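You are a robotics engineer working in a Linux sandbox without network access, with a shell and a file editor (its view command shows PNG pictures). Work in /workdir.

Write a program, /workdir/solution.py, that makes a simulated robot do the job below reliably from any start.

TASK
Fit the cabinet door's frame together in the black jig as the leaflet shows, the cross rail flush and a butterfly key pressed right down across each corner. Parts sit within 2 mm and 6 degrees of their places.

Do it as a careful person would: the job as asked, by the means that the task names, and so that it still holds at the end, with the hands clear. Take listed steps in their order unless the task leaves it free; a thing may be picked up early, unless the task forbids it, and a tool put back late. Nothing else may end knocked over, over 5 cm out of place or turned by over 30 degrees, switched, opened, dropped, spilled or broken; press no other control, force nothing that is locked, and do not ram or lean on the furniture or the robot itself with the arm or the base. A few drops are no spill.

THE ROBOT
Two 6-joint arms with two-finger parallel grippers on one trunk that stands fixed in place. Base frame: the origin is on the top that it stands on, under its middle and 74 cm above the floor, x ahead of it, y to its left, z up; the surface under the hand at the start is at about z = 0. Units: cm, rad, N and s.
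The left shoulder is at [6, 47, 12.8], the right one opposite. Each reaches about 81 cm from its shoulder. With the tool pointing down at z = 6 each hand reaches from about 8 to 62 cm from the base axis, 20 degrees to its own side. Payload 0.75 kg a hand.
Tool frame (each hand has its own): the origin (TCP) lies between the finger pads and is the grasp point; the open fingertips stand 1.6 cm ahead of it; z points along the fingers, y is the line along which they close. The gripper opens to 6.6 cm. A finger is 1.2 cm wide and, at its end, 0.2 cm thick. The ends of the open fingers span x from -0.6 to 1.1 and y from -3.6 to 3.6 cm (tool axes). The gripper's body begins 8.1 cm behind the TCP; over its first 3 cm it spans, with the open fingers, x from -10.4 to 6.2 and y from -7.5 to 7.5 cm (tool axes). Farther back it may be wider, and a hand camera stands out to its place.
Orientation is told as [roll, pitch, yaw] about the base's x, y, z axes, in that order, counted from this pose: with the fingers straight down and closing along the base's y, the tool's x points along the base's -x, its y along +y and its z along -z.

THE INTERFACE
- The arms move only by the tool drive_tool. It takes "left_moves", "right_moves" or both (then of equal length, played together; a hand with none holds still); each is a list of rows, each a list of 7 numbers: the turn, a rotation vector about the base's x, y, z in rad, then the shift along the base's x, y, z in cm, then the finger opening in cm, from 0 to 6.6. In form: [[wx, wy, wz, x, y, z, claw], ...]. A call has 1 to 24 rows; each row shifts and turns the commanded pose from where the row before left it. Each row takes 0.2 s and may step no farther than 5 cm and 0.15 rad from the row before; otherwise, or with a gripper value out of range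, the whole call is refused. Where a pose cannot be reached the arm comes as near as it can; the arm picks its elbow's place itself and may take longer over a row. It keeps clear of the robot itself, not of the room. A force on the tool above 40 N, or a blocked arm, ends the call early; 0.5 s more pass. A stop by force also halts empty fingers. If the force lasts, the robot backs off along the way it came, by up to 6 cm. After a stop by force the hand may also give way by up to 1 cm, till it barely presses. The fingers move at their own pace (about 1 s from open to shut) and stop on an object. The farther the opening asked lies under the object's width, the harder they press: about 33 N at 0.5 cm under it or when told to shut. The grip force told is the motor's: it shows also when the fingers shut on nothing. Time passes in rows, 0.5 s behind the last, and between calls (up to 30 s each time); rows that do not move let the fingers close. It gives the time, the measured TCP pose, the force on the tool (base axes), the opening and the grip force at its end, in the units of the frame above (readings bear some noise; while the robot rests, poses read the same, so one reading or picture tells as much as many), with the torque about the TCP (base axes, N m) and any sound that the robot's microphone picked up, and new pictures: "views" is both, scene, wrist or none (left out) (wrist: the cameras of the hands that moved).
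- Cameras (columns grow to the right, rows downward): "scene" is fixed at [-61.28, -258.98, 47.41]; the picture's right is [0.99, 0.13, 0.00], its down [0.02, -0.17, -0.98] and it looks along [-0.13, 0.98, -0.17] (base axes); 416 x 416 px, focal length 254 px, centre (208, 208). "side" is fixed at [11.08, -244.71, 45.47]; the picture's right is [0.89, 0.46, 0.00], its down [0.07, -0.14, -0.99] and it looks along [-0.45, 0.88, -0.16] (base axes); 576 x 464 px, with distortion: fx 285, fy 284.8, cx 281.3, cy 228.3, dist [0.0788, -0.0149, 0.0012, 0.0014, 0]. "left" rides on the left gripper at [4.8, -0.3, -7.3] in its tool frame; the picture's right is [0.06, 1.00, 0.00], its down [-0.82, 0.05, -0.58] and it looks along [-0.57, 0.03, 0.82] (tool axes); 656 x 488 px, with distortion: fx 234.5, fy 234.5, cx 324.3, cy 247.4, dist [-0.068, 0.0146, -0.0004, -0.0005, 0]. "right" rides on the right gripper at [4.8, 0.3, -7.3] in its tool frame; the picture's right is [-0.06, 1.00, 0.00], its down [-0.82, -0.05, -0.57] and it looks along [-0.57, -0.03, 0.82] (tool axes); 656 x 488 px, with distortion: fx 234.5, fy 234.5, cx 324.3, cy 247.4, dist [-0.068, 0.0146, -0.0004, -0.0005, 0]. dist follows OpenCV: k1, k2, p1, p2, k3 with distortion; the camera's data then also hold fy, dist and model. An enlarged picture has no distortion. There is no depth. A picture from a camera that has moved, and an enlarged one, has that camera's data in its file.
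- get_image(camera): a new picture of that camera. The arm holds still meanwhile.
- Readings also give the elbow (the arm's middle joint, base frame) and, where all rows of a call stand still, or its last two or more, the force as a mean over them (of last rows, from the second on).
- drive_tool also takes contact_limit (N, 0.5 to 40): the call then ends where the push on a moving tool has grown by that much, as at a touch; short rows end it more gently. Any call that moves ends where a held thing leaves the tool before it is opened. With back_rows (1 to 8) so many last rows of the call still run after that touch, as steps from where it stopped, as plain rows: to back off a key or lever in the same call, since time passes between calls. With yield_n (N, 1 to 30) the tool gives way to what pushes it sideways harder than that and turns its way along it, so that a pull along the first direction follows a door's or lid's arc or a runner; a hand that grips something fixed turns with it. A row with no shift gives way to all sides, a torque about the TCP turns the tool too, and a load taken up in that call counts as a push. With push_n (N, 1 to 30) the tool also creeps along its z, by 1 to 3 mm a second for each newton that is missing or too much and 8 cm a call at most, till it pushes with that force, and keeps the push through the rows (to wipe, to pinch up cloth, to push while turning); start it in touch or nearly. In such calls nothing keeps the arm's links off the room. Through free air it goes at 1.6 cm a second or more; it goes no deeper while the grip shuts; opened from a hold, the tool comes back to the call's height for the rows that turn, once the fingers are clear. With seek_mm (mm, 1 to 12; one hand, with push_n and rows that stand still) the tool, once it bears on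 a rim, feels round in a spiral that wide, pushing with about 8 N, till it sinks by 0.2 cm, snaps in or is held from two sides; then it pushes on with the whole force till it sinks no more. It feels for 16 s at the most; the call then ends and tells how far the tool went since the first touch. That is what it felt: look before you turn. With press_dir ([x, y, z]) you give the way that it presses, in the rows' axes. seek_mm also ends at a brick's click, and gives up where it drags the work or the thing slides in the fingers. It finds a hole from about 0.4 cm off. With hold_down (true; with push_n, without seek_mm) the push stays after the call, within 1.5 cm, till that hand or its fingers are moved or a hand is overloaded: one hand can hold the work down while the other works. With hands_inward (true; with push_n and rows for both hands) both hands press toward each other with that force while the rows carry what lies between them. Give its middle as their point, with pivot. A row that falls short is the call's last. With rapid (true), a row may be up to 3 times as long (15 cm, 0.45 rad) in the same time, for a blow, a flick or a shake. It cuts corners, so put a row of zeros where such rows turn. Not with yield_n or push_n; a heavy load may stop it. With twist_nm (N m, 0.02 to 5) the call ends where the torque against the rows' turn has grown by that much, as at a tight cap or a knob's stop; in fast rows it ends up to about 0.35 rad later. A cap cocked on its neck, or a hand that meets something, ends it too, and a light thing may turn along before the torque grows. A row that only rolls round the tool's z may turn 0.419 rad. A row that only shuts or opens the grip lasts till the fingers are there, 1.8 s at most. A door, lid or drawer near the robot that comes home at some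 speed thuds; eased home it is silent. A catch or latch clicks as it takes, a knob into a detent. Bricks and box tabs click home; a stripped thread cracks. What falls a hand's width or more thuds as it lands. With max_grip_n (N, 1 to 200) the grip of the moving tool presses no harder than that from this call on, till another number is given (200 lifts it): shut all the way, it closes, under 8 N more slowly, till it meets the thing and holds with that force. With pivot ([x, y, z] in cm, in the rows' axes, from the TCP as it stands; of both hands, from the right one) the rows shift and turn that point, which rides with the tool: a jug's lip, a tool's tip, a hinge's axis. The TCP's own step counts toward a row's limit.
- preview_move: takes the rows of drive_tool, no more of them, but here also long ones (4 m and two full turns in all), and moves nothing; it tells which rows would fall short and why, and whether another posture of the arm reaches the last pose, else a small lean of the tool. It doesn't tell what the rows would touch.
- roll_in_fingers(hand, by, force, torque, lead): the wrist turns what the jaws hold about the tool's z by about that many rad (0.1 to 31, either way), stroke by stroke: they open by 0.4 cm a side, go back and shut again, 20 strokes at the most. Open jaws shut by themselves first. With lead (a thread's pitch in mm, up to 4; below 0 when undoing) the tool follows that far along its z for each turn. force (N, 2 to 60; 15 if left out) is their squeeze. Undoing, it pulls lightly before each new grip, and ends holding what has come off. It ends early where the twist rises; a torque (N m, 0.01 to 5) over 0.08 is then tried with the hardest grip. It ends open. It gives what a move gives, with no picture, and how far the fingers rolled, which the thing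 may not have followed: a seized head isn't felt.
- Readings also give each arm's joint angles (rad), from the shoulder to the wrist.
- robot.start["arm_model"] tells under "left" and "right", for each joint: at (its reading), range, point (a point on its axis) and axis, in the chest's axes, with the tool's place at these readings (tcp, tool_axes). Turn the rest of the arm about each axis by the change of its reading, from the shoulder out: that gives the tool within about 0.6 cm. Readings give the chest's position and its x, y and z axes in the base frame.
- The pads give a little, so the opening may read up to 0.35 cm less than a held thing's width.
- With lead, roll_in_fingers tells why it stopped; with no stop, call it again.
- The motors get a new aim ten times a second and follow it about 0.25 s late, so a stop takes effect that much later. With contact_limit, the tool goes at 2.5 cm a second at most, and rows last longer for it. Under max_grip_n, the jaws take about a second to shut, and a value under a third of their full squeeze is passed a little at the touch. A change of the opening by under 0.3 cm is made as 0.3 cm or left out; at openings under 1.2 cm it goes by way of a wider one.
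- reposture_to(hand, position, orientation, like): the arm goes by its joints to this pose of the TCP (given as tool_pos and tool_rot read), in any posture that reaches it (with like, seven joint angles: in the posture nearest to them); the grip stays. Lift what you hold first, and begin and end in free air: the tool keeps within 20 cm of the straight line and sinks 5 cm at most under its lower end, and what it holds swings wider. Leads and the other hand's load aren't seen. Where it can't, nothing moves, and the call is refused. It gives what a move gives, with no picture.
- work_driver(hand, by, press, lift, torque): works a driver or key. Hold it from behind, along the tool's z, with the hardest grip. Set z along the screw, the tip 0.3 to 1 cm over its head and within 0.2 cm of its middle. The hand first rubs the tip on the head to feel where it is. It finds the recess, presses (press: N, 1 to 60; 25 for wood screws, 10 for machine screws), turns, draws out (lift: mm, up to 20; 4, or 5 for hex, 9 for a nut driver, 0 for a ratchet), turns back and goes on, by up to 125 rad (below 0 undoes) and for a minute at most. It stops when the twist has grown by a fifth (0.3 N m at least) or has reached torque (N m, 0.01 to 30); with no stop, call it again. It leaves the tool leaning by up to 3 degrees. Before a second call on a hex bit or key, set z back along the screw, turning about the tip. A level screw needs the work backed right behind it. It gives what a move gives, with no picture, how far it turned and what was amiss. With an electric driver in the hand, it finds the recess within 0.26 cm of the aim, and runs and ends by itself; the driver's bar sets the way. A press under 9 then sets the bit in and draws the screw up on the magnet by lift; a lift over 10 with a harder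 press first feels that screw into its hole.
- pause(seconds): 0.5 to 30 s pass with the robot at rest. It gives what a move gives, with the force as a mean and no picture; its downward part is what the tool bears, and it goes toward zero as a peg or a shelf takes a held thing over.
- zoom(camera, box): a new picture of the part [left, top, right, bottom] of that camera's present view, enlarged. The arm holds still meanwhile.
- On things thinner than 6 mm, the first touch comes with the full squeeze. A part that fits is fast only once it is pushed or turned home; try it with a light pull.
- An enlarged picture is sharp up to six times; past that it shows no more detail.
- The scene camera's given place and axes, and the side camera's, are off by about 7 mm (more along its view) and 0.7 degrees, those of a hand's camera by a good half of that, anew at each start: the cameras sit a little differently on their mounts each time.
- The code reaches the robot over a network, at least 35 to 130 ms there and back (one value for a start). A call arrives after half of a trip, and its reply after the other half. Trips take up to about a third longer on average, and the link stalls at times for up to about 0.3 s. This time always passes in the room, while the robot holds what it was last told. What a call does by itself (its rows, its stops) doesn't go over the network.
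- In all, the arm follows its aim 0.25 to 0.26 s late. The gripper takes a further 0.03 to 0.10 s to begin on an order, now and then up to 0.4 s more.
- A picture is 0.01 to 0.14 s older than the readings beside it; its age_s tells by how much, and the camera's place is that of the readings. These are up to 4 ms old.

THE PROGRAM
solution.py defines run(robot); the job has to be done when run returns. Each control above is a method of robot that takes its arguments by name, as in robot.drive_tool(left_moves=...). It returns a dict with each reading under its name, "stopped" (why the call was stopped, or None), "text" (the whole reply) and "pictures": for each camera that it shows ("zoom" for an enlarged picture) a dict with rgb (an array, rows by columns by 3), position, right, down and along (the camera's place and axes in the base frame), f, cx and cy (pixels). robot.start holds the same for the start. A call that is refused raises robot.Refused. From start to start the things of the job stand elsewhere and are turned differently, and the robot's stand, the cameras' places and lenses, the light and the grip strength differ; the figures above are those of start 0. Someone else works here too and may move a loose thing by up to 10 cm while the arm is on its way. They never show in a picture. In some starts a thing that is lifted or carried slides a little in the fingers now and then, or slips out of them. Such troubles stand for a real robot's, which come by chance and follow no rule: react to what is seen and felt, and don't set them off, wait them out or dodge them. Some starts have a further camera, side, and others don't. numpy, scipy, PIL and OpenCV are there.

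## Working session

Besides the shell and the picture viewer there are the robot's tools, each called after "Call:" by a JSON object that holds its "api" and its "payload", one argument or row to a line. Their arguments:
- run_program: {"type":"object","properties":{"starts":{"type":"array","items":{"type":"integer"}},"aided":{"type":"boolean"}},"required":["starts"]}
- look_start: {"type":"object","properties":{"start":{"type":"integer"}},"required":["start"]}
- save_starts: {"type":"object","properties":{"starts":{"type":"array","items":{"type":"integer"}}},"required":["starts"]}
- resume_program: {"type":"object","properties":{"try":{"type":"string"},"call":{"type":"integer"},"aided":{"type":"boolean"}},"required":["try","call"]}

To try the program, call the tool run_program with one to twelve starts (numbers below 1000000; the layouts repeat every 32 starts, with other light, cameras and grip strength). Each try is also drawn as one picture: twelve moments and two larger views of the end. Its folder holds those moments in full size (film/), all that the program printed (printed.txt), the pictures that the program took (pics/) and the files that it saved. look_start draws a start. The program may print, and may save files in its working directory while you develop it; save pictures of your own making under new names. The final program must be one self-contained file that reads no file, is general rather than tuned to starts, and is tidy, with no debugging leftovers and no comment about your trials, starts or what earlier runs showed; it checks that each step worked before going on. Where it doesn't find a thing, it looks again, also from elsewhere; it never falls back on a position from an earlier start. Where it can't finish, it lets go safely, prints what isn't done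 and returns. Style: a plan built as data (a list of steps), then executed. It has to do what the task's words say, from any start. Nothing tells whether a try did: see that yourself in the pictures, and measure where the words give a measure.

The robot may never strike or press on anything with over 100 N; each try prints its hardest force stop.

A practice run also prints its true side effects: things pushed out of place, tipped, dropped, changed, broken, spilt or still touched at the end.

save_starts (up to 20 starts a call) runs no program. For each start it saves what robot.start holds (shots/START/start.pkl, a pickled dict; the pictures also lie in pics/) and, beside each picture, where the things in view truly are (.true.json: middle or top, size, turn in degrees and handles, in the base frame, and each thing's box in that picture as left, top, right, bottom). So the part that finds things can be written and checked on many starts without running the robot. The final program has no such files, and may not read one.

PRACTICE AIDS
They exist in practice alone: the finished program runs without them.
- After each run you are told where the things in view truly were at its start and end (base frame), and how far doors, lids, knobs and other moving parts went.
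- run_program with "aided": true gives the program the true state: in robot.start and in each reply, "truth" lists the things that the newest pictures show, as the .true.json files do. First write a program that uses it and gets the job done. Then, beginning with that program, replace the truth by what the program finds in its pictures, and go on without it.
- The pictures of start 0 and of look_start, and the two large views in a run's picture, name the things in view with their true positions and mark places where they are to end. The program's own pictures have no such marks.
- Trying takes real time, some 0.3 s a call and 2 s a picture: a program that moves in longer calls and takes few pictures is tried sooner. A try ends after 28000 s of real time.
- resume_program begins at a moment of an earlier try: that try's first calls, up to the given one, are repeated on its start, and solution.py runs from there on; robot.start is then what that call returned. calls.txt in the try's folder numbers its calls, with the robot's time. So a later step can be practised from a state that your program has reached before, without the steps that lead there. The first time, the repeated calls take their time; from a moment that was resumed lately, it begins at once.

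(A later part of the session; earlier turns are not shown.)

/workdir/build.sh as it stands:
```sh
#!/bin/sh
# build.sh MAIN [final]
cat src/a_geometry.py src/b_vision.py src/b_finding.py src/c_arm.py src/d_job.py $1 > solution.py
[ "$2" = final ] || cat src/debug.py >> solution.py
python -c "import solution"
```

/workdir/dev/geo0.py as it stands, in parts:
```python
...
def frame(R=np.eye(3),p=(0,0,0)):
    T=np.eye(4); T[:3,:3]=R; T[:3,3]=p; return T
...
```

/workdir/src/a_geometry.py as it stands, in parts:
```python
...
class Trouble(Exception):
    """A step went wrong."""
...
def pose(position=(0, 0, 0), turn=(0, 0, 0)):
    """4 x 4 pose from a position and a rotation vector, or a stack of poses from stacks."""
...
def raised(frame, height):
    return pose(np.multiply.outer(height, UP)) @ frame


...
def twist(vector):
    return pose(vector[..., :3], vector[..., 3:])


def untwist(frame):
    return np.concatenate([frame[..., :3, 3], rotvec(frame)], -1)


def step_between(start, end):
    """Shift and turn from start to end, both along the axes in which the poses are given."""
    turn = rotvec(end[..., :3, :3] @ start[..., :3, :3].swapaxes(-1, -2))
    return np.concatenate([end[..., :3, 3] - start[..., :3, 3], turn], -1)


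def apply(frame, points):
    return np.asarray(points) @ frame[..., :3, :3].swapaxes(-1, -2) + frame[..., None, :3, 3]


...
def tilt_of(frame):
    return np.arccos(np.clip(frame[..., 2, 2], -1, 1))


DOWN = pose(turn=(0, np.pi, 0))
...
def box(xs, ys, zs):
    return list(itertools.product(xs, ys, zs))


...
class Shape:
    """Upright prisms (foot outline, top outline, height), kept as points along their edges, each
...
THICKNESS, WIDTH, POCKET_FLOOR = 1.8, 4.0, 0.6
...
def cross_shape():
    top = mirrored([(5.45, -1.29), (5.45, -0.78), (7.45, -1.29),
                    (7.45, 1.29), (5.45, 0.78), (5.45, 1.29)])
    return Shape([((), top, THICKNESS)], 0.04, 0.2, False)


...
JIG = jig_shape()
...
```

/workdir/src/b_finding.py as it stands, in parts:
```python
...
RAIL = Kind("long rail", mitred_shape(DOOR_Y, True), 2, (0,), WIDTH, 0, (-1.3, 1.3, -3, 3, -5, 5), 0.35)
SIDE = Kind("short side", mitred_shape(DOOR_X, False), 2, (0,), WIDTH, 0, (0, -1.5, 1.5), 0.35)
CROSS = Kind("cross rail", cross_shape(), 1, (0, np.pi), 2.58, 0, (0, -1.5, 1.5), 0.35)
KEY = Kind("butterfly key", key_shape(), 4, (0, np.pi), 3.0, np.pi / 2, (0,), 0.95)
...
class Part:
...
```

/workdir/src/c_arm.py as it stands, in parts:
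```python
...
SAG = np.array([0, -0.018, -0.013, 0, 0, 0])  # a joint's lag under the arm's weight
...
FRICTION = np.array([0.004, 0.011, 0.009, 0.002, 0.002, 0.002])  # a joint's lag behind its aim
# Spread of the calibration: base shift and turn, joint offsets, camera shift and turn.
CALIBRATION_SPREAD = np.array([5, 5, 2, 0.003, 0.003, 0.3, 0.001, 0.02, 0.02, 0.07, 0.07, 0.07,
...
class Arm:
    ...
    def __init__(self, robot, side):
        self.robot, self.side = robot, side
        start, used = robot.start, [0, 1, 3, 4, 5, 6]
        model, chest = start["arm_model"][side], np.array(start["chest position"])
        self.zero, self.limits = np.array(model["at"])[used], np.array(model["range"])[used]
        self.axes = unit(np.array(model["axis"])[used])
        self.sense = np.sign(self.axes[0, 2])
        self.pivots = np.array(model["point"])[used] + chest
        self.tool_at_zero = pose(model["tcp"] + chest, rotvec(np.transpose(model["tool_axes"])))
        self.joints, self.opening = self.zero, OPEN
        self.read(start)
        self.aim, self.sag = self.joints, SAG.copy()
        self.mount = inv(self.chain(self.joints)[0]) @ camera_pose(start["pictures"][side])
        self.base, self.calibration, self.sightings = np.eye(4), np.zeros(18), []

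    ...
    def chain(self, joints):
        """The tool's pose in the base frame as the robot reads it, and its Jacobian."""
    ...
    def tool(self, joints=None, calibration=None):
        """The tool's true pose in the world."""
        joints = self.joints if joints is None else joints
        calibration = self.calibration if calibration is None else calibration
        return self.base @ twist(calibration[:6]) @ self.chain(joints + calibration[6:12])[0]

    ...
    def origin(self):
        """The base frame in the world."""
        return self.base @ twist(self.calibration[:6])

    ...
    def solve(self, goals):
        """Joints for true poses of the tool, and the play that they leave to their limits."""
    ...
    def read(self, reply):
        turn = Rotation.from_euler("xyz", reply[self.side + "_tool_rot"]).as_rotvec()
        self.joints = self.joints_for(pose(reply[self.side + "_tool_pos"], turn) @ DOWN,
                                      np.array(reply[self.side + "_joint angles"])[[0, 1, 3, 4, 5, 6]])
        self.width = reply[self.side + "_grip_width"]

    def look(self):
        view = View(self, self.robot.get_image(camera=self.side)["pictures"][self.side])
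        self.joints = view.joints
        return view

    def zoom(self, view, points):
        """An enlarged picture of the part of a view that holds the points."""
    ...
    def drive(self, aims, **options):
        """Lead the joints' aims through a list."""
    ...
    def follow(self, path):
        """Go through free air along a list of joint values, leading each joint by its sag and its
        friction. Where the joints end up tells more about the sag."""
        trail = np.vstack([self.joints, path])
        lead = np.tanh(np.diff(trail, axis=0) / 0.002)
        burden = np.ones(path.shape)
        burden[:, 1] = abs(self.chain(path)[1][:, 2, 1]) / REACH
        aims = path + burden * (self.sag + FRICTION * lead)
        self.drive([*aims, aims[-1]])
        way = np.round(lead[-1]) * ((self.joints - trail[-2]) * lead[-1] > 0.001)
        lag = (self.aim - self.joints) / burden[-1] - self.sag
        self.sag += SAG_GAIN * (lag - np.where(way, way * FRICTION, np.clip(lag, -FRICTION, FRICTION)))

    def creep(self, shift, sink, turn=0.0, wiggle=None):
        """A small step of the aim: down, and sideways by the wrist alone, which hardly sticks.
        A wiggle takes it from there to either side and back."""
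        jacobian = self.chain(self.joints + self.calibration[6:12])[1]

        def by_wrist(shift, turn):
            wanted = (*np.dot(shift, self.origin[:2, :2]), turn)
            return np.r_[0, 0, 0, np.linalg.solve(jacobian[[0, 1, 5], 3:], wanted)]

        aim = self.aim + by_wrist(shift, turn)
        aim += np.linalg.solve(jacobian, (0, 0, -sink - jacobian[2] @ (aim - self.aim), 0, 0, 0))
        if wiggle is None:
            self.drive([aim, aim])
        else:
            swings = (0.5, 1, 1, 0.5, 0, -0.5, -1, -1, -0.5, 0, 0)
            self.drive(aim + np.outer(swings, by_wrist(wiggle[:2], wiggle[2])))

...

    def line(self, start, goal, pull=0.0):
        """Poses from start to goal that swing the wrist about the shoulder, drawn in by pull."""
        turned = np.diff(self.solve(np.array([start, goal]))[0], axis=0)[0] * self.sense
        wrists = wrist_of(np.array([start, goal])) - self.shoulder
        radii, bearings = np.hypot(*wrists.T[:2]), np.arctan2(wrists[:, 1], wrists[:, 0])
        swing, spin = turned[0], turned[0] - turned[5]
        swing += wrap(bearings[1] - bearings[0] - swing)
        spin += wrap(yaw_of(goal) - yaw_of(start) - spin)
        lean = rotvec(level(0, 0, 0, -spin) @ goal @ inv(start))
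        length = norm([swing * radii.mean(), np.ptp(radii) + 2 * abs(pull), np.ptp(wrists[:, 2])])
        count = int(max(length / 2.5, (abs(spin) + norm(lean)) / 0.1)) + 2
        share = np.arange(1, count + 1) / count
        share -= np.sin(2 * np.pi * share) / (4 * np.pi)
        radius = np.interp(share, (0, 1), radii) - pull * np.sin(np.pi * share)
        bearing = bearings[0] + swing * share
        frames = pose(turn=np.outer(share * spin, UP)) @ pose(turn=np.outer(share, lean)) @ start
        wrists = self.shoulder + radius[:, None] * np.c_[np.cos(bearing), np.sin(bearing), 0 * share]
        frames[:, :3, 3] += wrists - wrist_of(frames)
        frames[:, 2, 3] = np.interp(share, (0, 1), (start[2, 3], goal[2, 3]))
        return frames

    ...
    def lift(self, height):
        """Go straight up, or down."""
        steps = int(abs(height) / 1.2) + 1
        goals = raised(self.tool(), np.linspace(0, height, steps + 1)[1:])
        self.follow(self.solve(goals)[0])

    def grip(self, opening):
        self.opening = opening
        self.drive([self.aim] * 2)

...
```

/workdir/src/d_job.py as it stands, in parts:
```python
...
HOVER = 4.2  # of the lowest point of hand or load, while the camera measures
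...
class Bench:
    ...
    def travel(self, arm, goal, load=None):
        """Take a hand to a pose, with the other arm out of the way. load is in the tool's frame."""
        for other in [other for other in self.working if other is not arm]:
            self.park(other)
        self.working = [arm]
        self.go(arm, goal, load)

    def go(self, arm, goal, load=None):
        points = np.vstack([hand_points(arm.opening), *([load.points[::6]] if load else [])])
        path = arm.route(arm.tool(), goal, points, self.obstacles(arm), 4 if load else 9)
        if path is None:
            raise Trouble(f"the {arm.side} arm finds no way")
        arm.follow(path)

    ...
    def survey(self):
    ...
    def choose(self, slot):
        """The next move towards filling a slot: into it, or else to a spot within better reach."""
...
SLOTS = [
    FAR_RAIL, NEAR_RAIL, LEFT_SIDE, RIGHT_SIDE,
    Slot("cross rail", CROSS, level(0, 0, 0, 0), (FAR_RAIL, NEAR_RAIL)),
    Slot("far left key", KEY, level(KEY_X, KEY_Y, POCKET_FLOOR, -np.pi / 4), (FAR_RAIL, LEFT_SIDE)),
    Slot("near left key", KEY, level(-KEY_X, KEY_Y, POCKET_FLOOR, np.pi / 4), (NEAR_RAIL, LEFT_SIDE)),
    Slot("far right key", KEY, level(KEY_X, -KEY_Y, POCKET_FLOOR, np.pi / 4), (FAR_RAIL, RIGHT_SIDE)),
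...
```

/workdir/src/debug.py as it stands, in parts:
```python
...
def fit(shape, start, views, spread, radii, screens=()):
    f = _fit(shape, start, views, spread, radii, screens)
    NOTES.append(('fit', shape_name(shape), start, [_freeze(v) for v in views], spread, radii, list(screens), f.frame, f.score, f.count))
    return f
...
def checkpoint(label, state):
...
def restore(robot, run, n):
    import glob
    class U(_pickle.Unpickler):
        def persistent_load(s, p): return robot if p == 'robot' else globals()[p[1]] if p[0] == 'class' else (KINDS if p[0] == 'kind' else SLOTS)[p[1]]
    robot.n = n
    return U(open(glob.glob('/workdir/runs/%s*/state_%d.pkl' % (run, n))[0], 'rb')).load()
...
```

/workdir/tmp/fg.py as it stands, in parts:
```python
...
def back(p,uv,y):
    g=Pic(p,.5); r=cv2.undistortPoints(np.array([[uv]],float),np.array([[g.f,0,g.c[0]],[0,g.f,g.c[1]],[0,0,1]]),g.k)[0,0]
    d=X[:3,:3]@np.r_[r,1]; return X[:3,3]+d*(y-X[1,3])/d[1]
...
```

View /workdir/tmp/a.png

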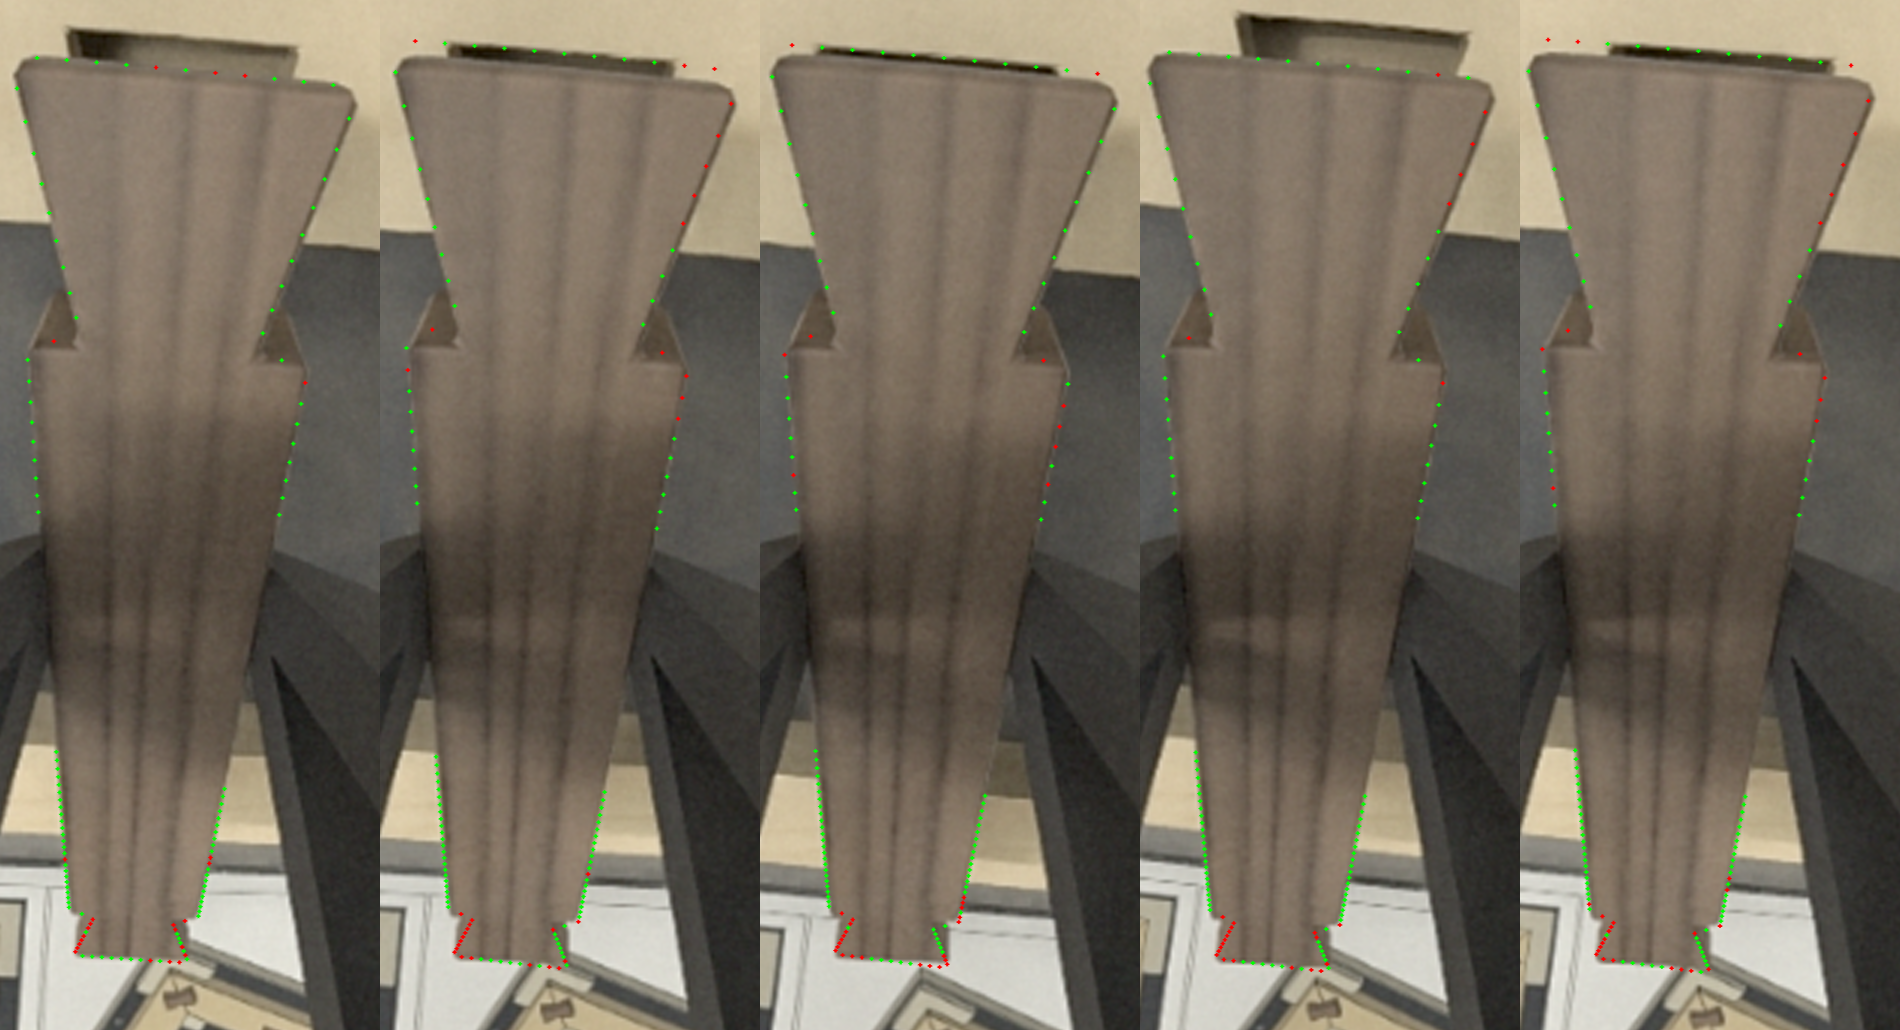

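```bash
cd /workdir && python - <<'E'
s=open('src/c_arm.py').read()
old=s[s.index("    def creep(self, shift, sink"):s.index("    def line(self, start")]
new='''    def creep(self, miss, sink, wiggle=None):
        """A small step: down by sink, and sideways to make up for a miss. That is left to the
        wrist, which hardly sticks. A wiggle goes from there to either side and back."""
        jacobian = self.chain(self.joints + self.calibration[6:12])[1]

        def by_wrist(step):
            wanted = (*step[:2] @ self.origin[:2, :2], step[5])
            return np.r_[0, 0, 0, np.linalg.solve(jacobian[[0, 1, 5], 3:], wanted)]

        self.trim = np.clip(self.trim + 0.5 * miss, -MOST_TRIM, MOST_TRIM)
        aim = np.r_[self.aim[:3], (self.joints + self.sag)[3:]] + by_wrist(miss + self.trim)
        aim += np.linalg.solve(jacobian, (0, 0, -sink - jacobian[2] @ (aim - self.aim), 0, 0, 0))
        if wiggle is None:
            self.drive([aim, aim])
        else:
            swings = (0.5, 1, 1, 0.5, 0, -0.5, -1, -1, -0.5, 0, 0)
            self.drive(aim + np.outer(swings, by_wrist(wiggle)))

    def miss(self, goal, held):
        """The step that takes a frame which rides on the tool to a goal."""
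        return step_between(self.tool() @ held, goal)

    def close_in(self, goal, held):
        """Come down most of the way to a goal below, which sets the sticky joints going."""
        for share in (0.7, 0.5):
            above = -self.miss(goal, held)[2]
            if above > 0.6:
                self.follow(self.solve(raised(goal, share * above) @ inv(held))[0][None])

    def lower(self, goal, held, within, lever):
        """Creep down to a goal, and on until it is met sideways, also at a lever's distance."""
        for _ in range(14):
            miss = self.miss(goal, held)
            if np.hypot(norm(miss[:2]), lever * miss[5]) < within and miss[2] > -0.12:
                break
            self.creep(miss, np.clip(-0.7 * miss[2], 0, 0.4))

'''
s=s.replace(old,new)
s=s.replace("self.aim, self.sag = self.joints, SAG.copy()","self.aim, self.sag, self.trim = self.joints, SAG.copy(), np.zeros(6)")
s=s.replace("        self.drive([*aims, aims[-1]])\n","        self.drive([*aims, aims[-1]])\n        self.trim = np.zeros(6)\n")
s=s.replace("# Spread of the calibration","MOST_TRIM = np.array([0.3, 0.3, 0, 0, 0, 0.03])  # by which the wrist is aimed past its goal\n# Spread of the calibration")
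open('src/c_arm.py','w').write(s)
s=open('src/a_geometry.py').read()
s=s.replace("Shape([((), top, THICKNESS)], 0.04, 0.2, False)","Shape([((), top, THICKNESS)], 0.04, 0.12, False)")
open('src/a_geometry.py','w').write(s)
E
cat > tmp/main0.py <<'E'
class Missing(Trouble):
    pass

def locate(b, arm, part):
    view = arm.look()
    seen = fit(part.kind.shape, part.frame, [view], (1, 1, .3, .02, .02, .1), (1.2, .8, .5, .3, .2, .1))
    print('  pre %.2f' % seen.score, seen.count, step_between(part.frame, seen.frame)[[0, 1, 2, 5]])
    if seen.score < .7: raise Missing('not there')
    part.frame = seen.frame

def take(b, move):
    arm, part, kind = move.arm, move.part, move.part.kind
    arm.opening = kind.span + 1.4
    held = inv(move.grasp)
    b.travel(arm, raised(part.frame, HOVER - part.frame[2, 3] - kind.grip_height) @ move.grasp)
    locate(b, arm, part)
    clear = kind.shape.height + .5 - kind.grip_height
    arm.close_in(raised(part.frame, clear), held); arm.lower(raised(part.frame, clear), held, .3, 3)
    locate(b, arm, part)
    arm.lower(raised(part.frame, clear), held, .3, 3)
    arm.lower(part.frame, held, .15, 3)
    e = arm.miss(part.frame, held)
    arm.grip(0)
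    print('  at grasp', e[:3], 'width', arm.width)
    if abs(arm.width - kind.span) > .4:
        arm.grip(kind.span + 1.4); arm.lift(5); raise Missing('not gripped')
    b.loose.remove(part)
    arm.lift(HOVER - part.frame[2, 3])
    load = Part(kind, held)
    weigh(arm, load, None)
    return load

def weigh(arm, load, also):
    """Measure how the load sits in the fingers."""
    view = arm.look(); shape = load.kind.shape; views = [view]
    spread = (.1, .4, .4, .15, .012, .03) if load.kind is KEY else (.4, .1, .4, .012, .08, .012)
    start = view.tool @ load.frame
    if load.kind is KEY:
        views.append(arm.zoom(view, np.vstack([apply(start, box((-2, 2), (-1.4, 1.4), (-.8, 2.2)))] + ([] if also is None else [also]))))
    fits = [fit(shape, start, views[-1:], spread, (.12, .1, .07))] + [fit(shape, raised(start, -dz), views[-1:], spread, (.5, .3, .2, .1, .07)) for dz in (0, .5)]
    scores = np.array([f.score for f in fits]) + (.04 * (also is not None), 0, 0)
    seen = fits[scores.argmax()]
    new = inv(view.tool) @ seen.frame
    print('  held', scores.round(2), seen.count, untwist(inv(load.frame) @ new))
    load.frame = new
    return views

def gauge(b, arm, load, slot):
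    views = weigh(arm, load, apply(slot.frame, box((-2.5, 2.5), (-2.5, 2.5), [1.2]))); view = views[0]
    own = Part(load.kind, view.tool @ load.frame).blocks
    jig = fit(JIG, np.eye(4), [view], (.12, .12, .12, .004, .004, .004), (.5, .3, .2, .1), own + [p for q in b.fitted.values() for p in q.blocks])
    print('  jig', round(jig.score, 2), jig.count, untwist(jig.frame))
    if not slot.sits_in: return jig.frame
    shifts = []
    for s in slot.sits_in:
        screens = own + [p for t, q in b.fitted.items() if t is not s for p in q.blocks] + JIG.blocks
        f = fit(s.kind.shape, jig.frame @ s.frame, views, (.1, .1, .05, .003, .003, .005), (.3, .2, .15, .08), screens)
        t = untwist(inv(slot.frame) @ f.frame @ inv(s.frame) @ slot.frame); shifts.append(t)
        print('  ', s.name, round(f.score, 2), f.count, t)
    return slot.frame @ twist(np.mean(shifts, axis=0)) @ inv(slot.frame)

APPROACH = {RAIL: ((0, 1.35),), SIDE: ((-.35, 2.15), (-.35, 1.5), (0, 1.35)), CROSS: ((0, 2.15),), KEY: ((0, 1.55),)}
def seat(arm, load, target, rim, off=(0, 0), steps=24):
    kind = load.kind; held = load.frame; lever = abs(kind.shape.points).max() * .7
    def where(): return untwist(inv(target) @ arm.tool() @ held)
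    aim = target @ pose((*off, 0))
    stations = [aim @ pose((0, y, z)) for y, z in APPROACH[kind]]
    n0 = arm.robot.n
    arm.close_in(stations[0], held); z1 = where()[2]
    for st in stations: arm.lower(st, held, .08 if st is stations[-1] else .15, lever)
    rim = APPROACH[kind][-1][1] - .35
    home = .65 if kind is KEY else .25
    pushed, stalls, trace, n1 = 0, 0, [], arm.robot.n
    for step in range(steps):
        at = where(); trace.append('%.1f,%.1f,%.1f%s' % (*at[:3] * 10, '*' * int(pushed > .4)))
        if at[2] < home and (pushed > .3 or kind is KEY): break
        miss = arm.miss(aim, held)
        sink, wiggle = .25, None
        if pushed > .4:
            angle = (kind in (RAIL, SIDE)) * np.pi / 2 + stalls * 1.2
            wiggle = np.r_[target[:2, :2] @ (np.cos(angle), np.sin(angle)) * min(.25 + .03 * stalls, .6), 0, 0, 0, 0]
            sink, stalls = .1 * (pushed < 1.2), stalls + 1
        if at[2] < rim - .3: arm.trim *= .5
        arm.creep(miss, sink, wiggle)
        pushed = max(0, pushed + sink + where()[2] - at[2])
    print('  seat z1 %.1f' % z1, n1 - n0, len(trace), ' '.join(trace[-10:]), (at[3:] * 1000).round())
    return where()[2] < home

def install(b, slot):
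    while True:
        move = b.choose(slot); arm = move.arm
        print(slot.name, arm.side, round(move.cost, 1), 'lean %.2f' % tilt_of(move.grasp @ DOWN))
        try: load = take(b, move)
        except Missing as e:
            print(e); b.survey(); continue
        final = move.goal[2, 3] > -.5
        b.travel(arm, raised(move.goal, HOVER - move.goal[2, 3]) @ inv(load.frame), load)
        if final: break
        seat(arm, load, move.goal, 0)
        b.loose.append(Part(load.kind, arm.tool() @ load.frame))
        arm.grip(load.kind.span + 1); arm.lift(5)
    world = gauge(b, arm, load, slot)
    checkpoint(slot.name, (b, arm, load, move, world))
    finish(b, arm, load, move, world, slot)

def finish(b, arm, load, move, world, slot):
    for attempt in range(3):
        if seat(arm, load, world @ move.goal, 0): break
        arm.lift(2); b.go(arm, raised(move.goal, HOVER - move.goal[2, 3]) @ inv(load.frame))
        world = gauge(b, arm, load, slot)
    else: raise Trouble('not seated')
    arm.grip(load.kind.span + 1.2)
    arm.lift(5)
    b.fitted[slot] = Part(load.kind, move.goal)
E
cat tmp/main0.py - > tmp/main.py <<'E'
def run(robot):
    b, arm, load, move, world = restore(robot, '027', 319)
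    slot = SLOTS[4]; arm.sag[1] = -.021; arm.trim = np.zeros(6)
    for off in ((0, 0), (.15, 0), (0, .15), (-.15, -.15), (.15, -.15), (-.15, 0), (0, 0)):
        print(off, seat(arm, load, world @ move.goal, 0, np.array(off)))
        arm.lift(3)
        b.go(arm, raised(move.goal, HOVER - move.goal[2, 3]) @ inv(load.frame))
        world = gauge(b, arm, load, slot)
E
./build.sh tmp/main.py
```

```text
(no output)
```

Call:
{"api": "resume_program", "payload": {
  "try": "027_start0",
  "call": 319,
  "aided": true
}}

```text
start 0: the program ran to its end; ended at 651 s after 141 calls; force stops 0; side effects: door cross is still touched; picture: runs/031_start0/film.png
truly, at the start (base frame, cm): long maple rail middle [34.6, 17.5, 0.9], turned 175.0 degrees; long maple rail middle [37.6, 25.2, 0.9], turned 1.0 degrees; short maple side middle [28.0, -26.0, 0.9], turned -5.0 degrees; short maple side middle [39.4, -33.7, 0.9], turned 172.0 degrees; walnut cross rail middle [28.7, 37.5, 0.9], turned 178.0 degrees; walnut butterfly key middle [25.3, -38.2, 1.0], turned 110.0 degrees; walnut butterfly key middle [22.2, -44.6, 1.0], turned 51.0 degrees; walnut butterfly key middle [35.6, -47.4, 1.0], turned 120.0 degrees; walnut butterfly key middle [43.2, -39.6, 1.0], turned 5.0 degrees; cabinet door leaflet middle [62.0, -3.3, 13.3], turned -89.0 degrees
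truly, at the end (base frame, cm): long maple rail middle [28.5, -4.9, 2.4], turned -90.0 degrees; long maple rail middle [43.5, -4.9, 2.4], turned 90.0 degrees; short maple side middle [36.0, -16.0, 2.4], turned 0.0 degrees; short maple side middle [36.0, 6.0, 2.4], turned -180.0 degrees; walnut cross rail middle [35.6, -5.1, 6.0], turned 180.0 degrees; walnut butterfly key middle [25.3, -38.2, 1.0], turned 110.0 degrees; walnut butterfly key middle [22.2, -44.6, 1.0], turned 51.0 degrees; walnut butterfly key middle [35.6, -47.4, 1.0], turned 120.0 degrees; walnut butterfly key middle [43.2, -39.6, 1.0], turned 5.0 degrees; cabinet door leaflet middle [62.0, -3.3, 13.3], turned -89.0 degrees; maple guide bar middle [29.5, -87.0, 0.9], turned 0.0 degrees
.75 0.58] 224 [-0.025 -0.002  0.003 -0.005  0.007 -0.001]
  jig 0.95 61 [-0.011  0.006  0.045  0.001  0.     0.001]
   far rail 1.0 6 [-0.012  0.007  0.045  0.001  0.     0.001]
   near rail 1.0 124 [-0.056  0.11   0.06   0.001  0.     0.001]
  seat z1 2.6 3 11 -0.3,1.6,11.2 -0.5,1.5,11.1 -0.3,1.1,8.3 -0.5,1.5,8.4* -0.4,1.2,7.3* -0.3,0.8,7.0* 0.1,1.3,6.2* -0.0,0.4,4.0* 0.5,0.6,-0.6 -0.2,1.6,-0.6 [ -6. -12.  -2.]
(0, 0.15) True
  held [0.84 0.81 0.52] 225 [-0.006 -0.019  0.04  -0.004  0.014  0.006]
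  jig 0.97 61 [-0.02   0.018  0.015  0.001  0.     0.001]
   far rail 1.0 5 [-0.013  0.018  0.018  0.001  0.     0.001]
   near rail 1.0 124 [-0.034 -0.018  0.02   0.001  0.    -0.   ]
  seat z1 2.9 9 14 -1.6,-1.5,12.6* -1.6,-2.1,12.5* -0.6,-4.8,12.1* 0.7,-0.3,7.3 0.1,-0.4,6.1 -0.1,-1.0,4.7* 0.3,-1.1,3.0 0.2,-1.1,3.1* -0.0,-1.3,3.3* -0.3,-1.2,1.5* [-19.  29.  -5.]
(-0.15, -0.15) True
  held [0.84 0.8  0.79] 225 [ 0.013 -0.008  0.04  -0.003 -0.001  0.   ]
  jig 0.95 62 [-0.031 -0.001  0.024  0.001  0.     0.   ]
   far rail 1.0 7 [-0.015 -0.002  0.031  0.001  0.     0.   ]
   near rail 1.0 123 [-0.073  0.116  0.04   0.001  0.     0.001]
  seat z1 2.5 7 16 0.7,-1.0,8.8* 0.5,-1.1,8.8* 1.0,-1.6,9.5* 1.1,-1.5,8.5* 0.6,-1.4,6.6* 0.6,-0.1,4.0* 0.5,-0.4,3.7* 0.4,-0.8,4.0* 0.5,-0.7,3.4* 0.6,-0.6,1.7* [ 7.  1. -0.]
(0.15, -0.15) True
  held [0.76 0.85 0.56] 225 [-0.053  0.005  0.067 -0.003  0.026 -0.005]
  jig 0.97 60 [-0.038  0.082  0.013  0.002  0.     0.001]
   far rail 1.0 8 [-0.055  0.083  0.006  0.002  0.     0.001]
   near rail 1.0 124 [-0.08   0.177  0.03   0.002  0.001  0.002]
  seat z1 2.7 5 10 -1.4,-0.1,17.7 -0.2,1.8,11.8 -0.9,0.3,12.1 -0.8,0.2,10.4 -0.5,-0.3,8.8* -1.0,0.4,6.5 -0.9,-0.2,6.3* -0.2,0.1,5.1* -0.2,-0.3,3.0* -0.9,0.0,1.3 [-26.  24.   0.]
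(-0.15, 0) True
  held [0.89 0.85 0.85] 224 [ 0.036 -0.002 -0.008  0.001 -0.021 -0.001]
  jig 0.95 63 [-0.008  0.009  0.009  0.001  0.     0.   ]
   far rail 1.0 9 [0.021 0.011 0.02  0.001 0.    0.   ]
   near rail 0.99 117 [-0.042  0.082  0.028  0.001  0.     0.001]
  seat z1 2.8 5 9 0.2,-0.1,19.3 -0.2,0.4,17.9 0.6,-0.3,12.7 -0.1,2.6,11.7 1.0,-1.6,10.7 -0.1,-0.9,6.1 0.2,0.7,2.5 -0.1,0.7,2.4 0.4,-0.5,0.6 [-13.  11.  -3.]
(0, 0) True
  held [0.9  0.85 0.84] 225 [ 0.021 -0.005 -0.017 -0.001 -0.014  0.002]
  jig 0.93 61 [-0.031 -0.01   0.019  0.001  0.     0.   ]
   far rail 1.0 11 [-0.034 -0.01   0.02   0.001 -0.     0.   ]
   near rail 0.99 115 [-0.055  0.061  0.033  0.001  0.     0.002]
calls 460 real 124 s, cpu 2 s
```

```bash
cd /workdir && head -c -2300 runs/031_start0/printed.txt | grep -v "rail\|jig" | cut -c1-300
```

```text
  seat z1 2.2 7 11 0.2,0.0,19.3 0.3,-0.6,14.4 0.2,-0.6,14.3 -0.0,-0.6,8.8 -0.3,1.4,8.5 -0.2,0.9,8.0* -0.3,-2.0,5.4 -0.4,-0.8,5.0* 0.4,-0.7,1.6 0.2,-0.3,0.8 [-5. -2.  0.]
(0, 0) True
  held [0.82 0.84 0.53] 224 [-0.005  0.004  0.096 -0.004  0.029 -0.001]
  seat z1 2.7 10 10 1.4,0.0,15.0 0.9,0.8,15.3 1.4,-0.6,12.5 1.4,-0.6,12.4* 1.2,-1.0,8.6 1.2,1.2,4.9 1.1,1.4,4.8 1.3,0.2,3.2* 1.0,0.4,3.6* 1.4,-0.7,1.5* [-6. -7. -2.]
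(0.15, 0) True
  held [0.79 0.75 0.58] 224 [-0.025 -0.002  0.003 -0.005  0.007 -0.001]
```

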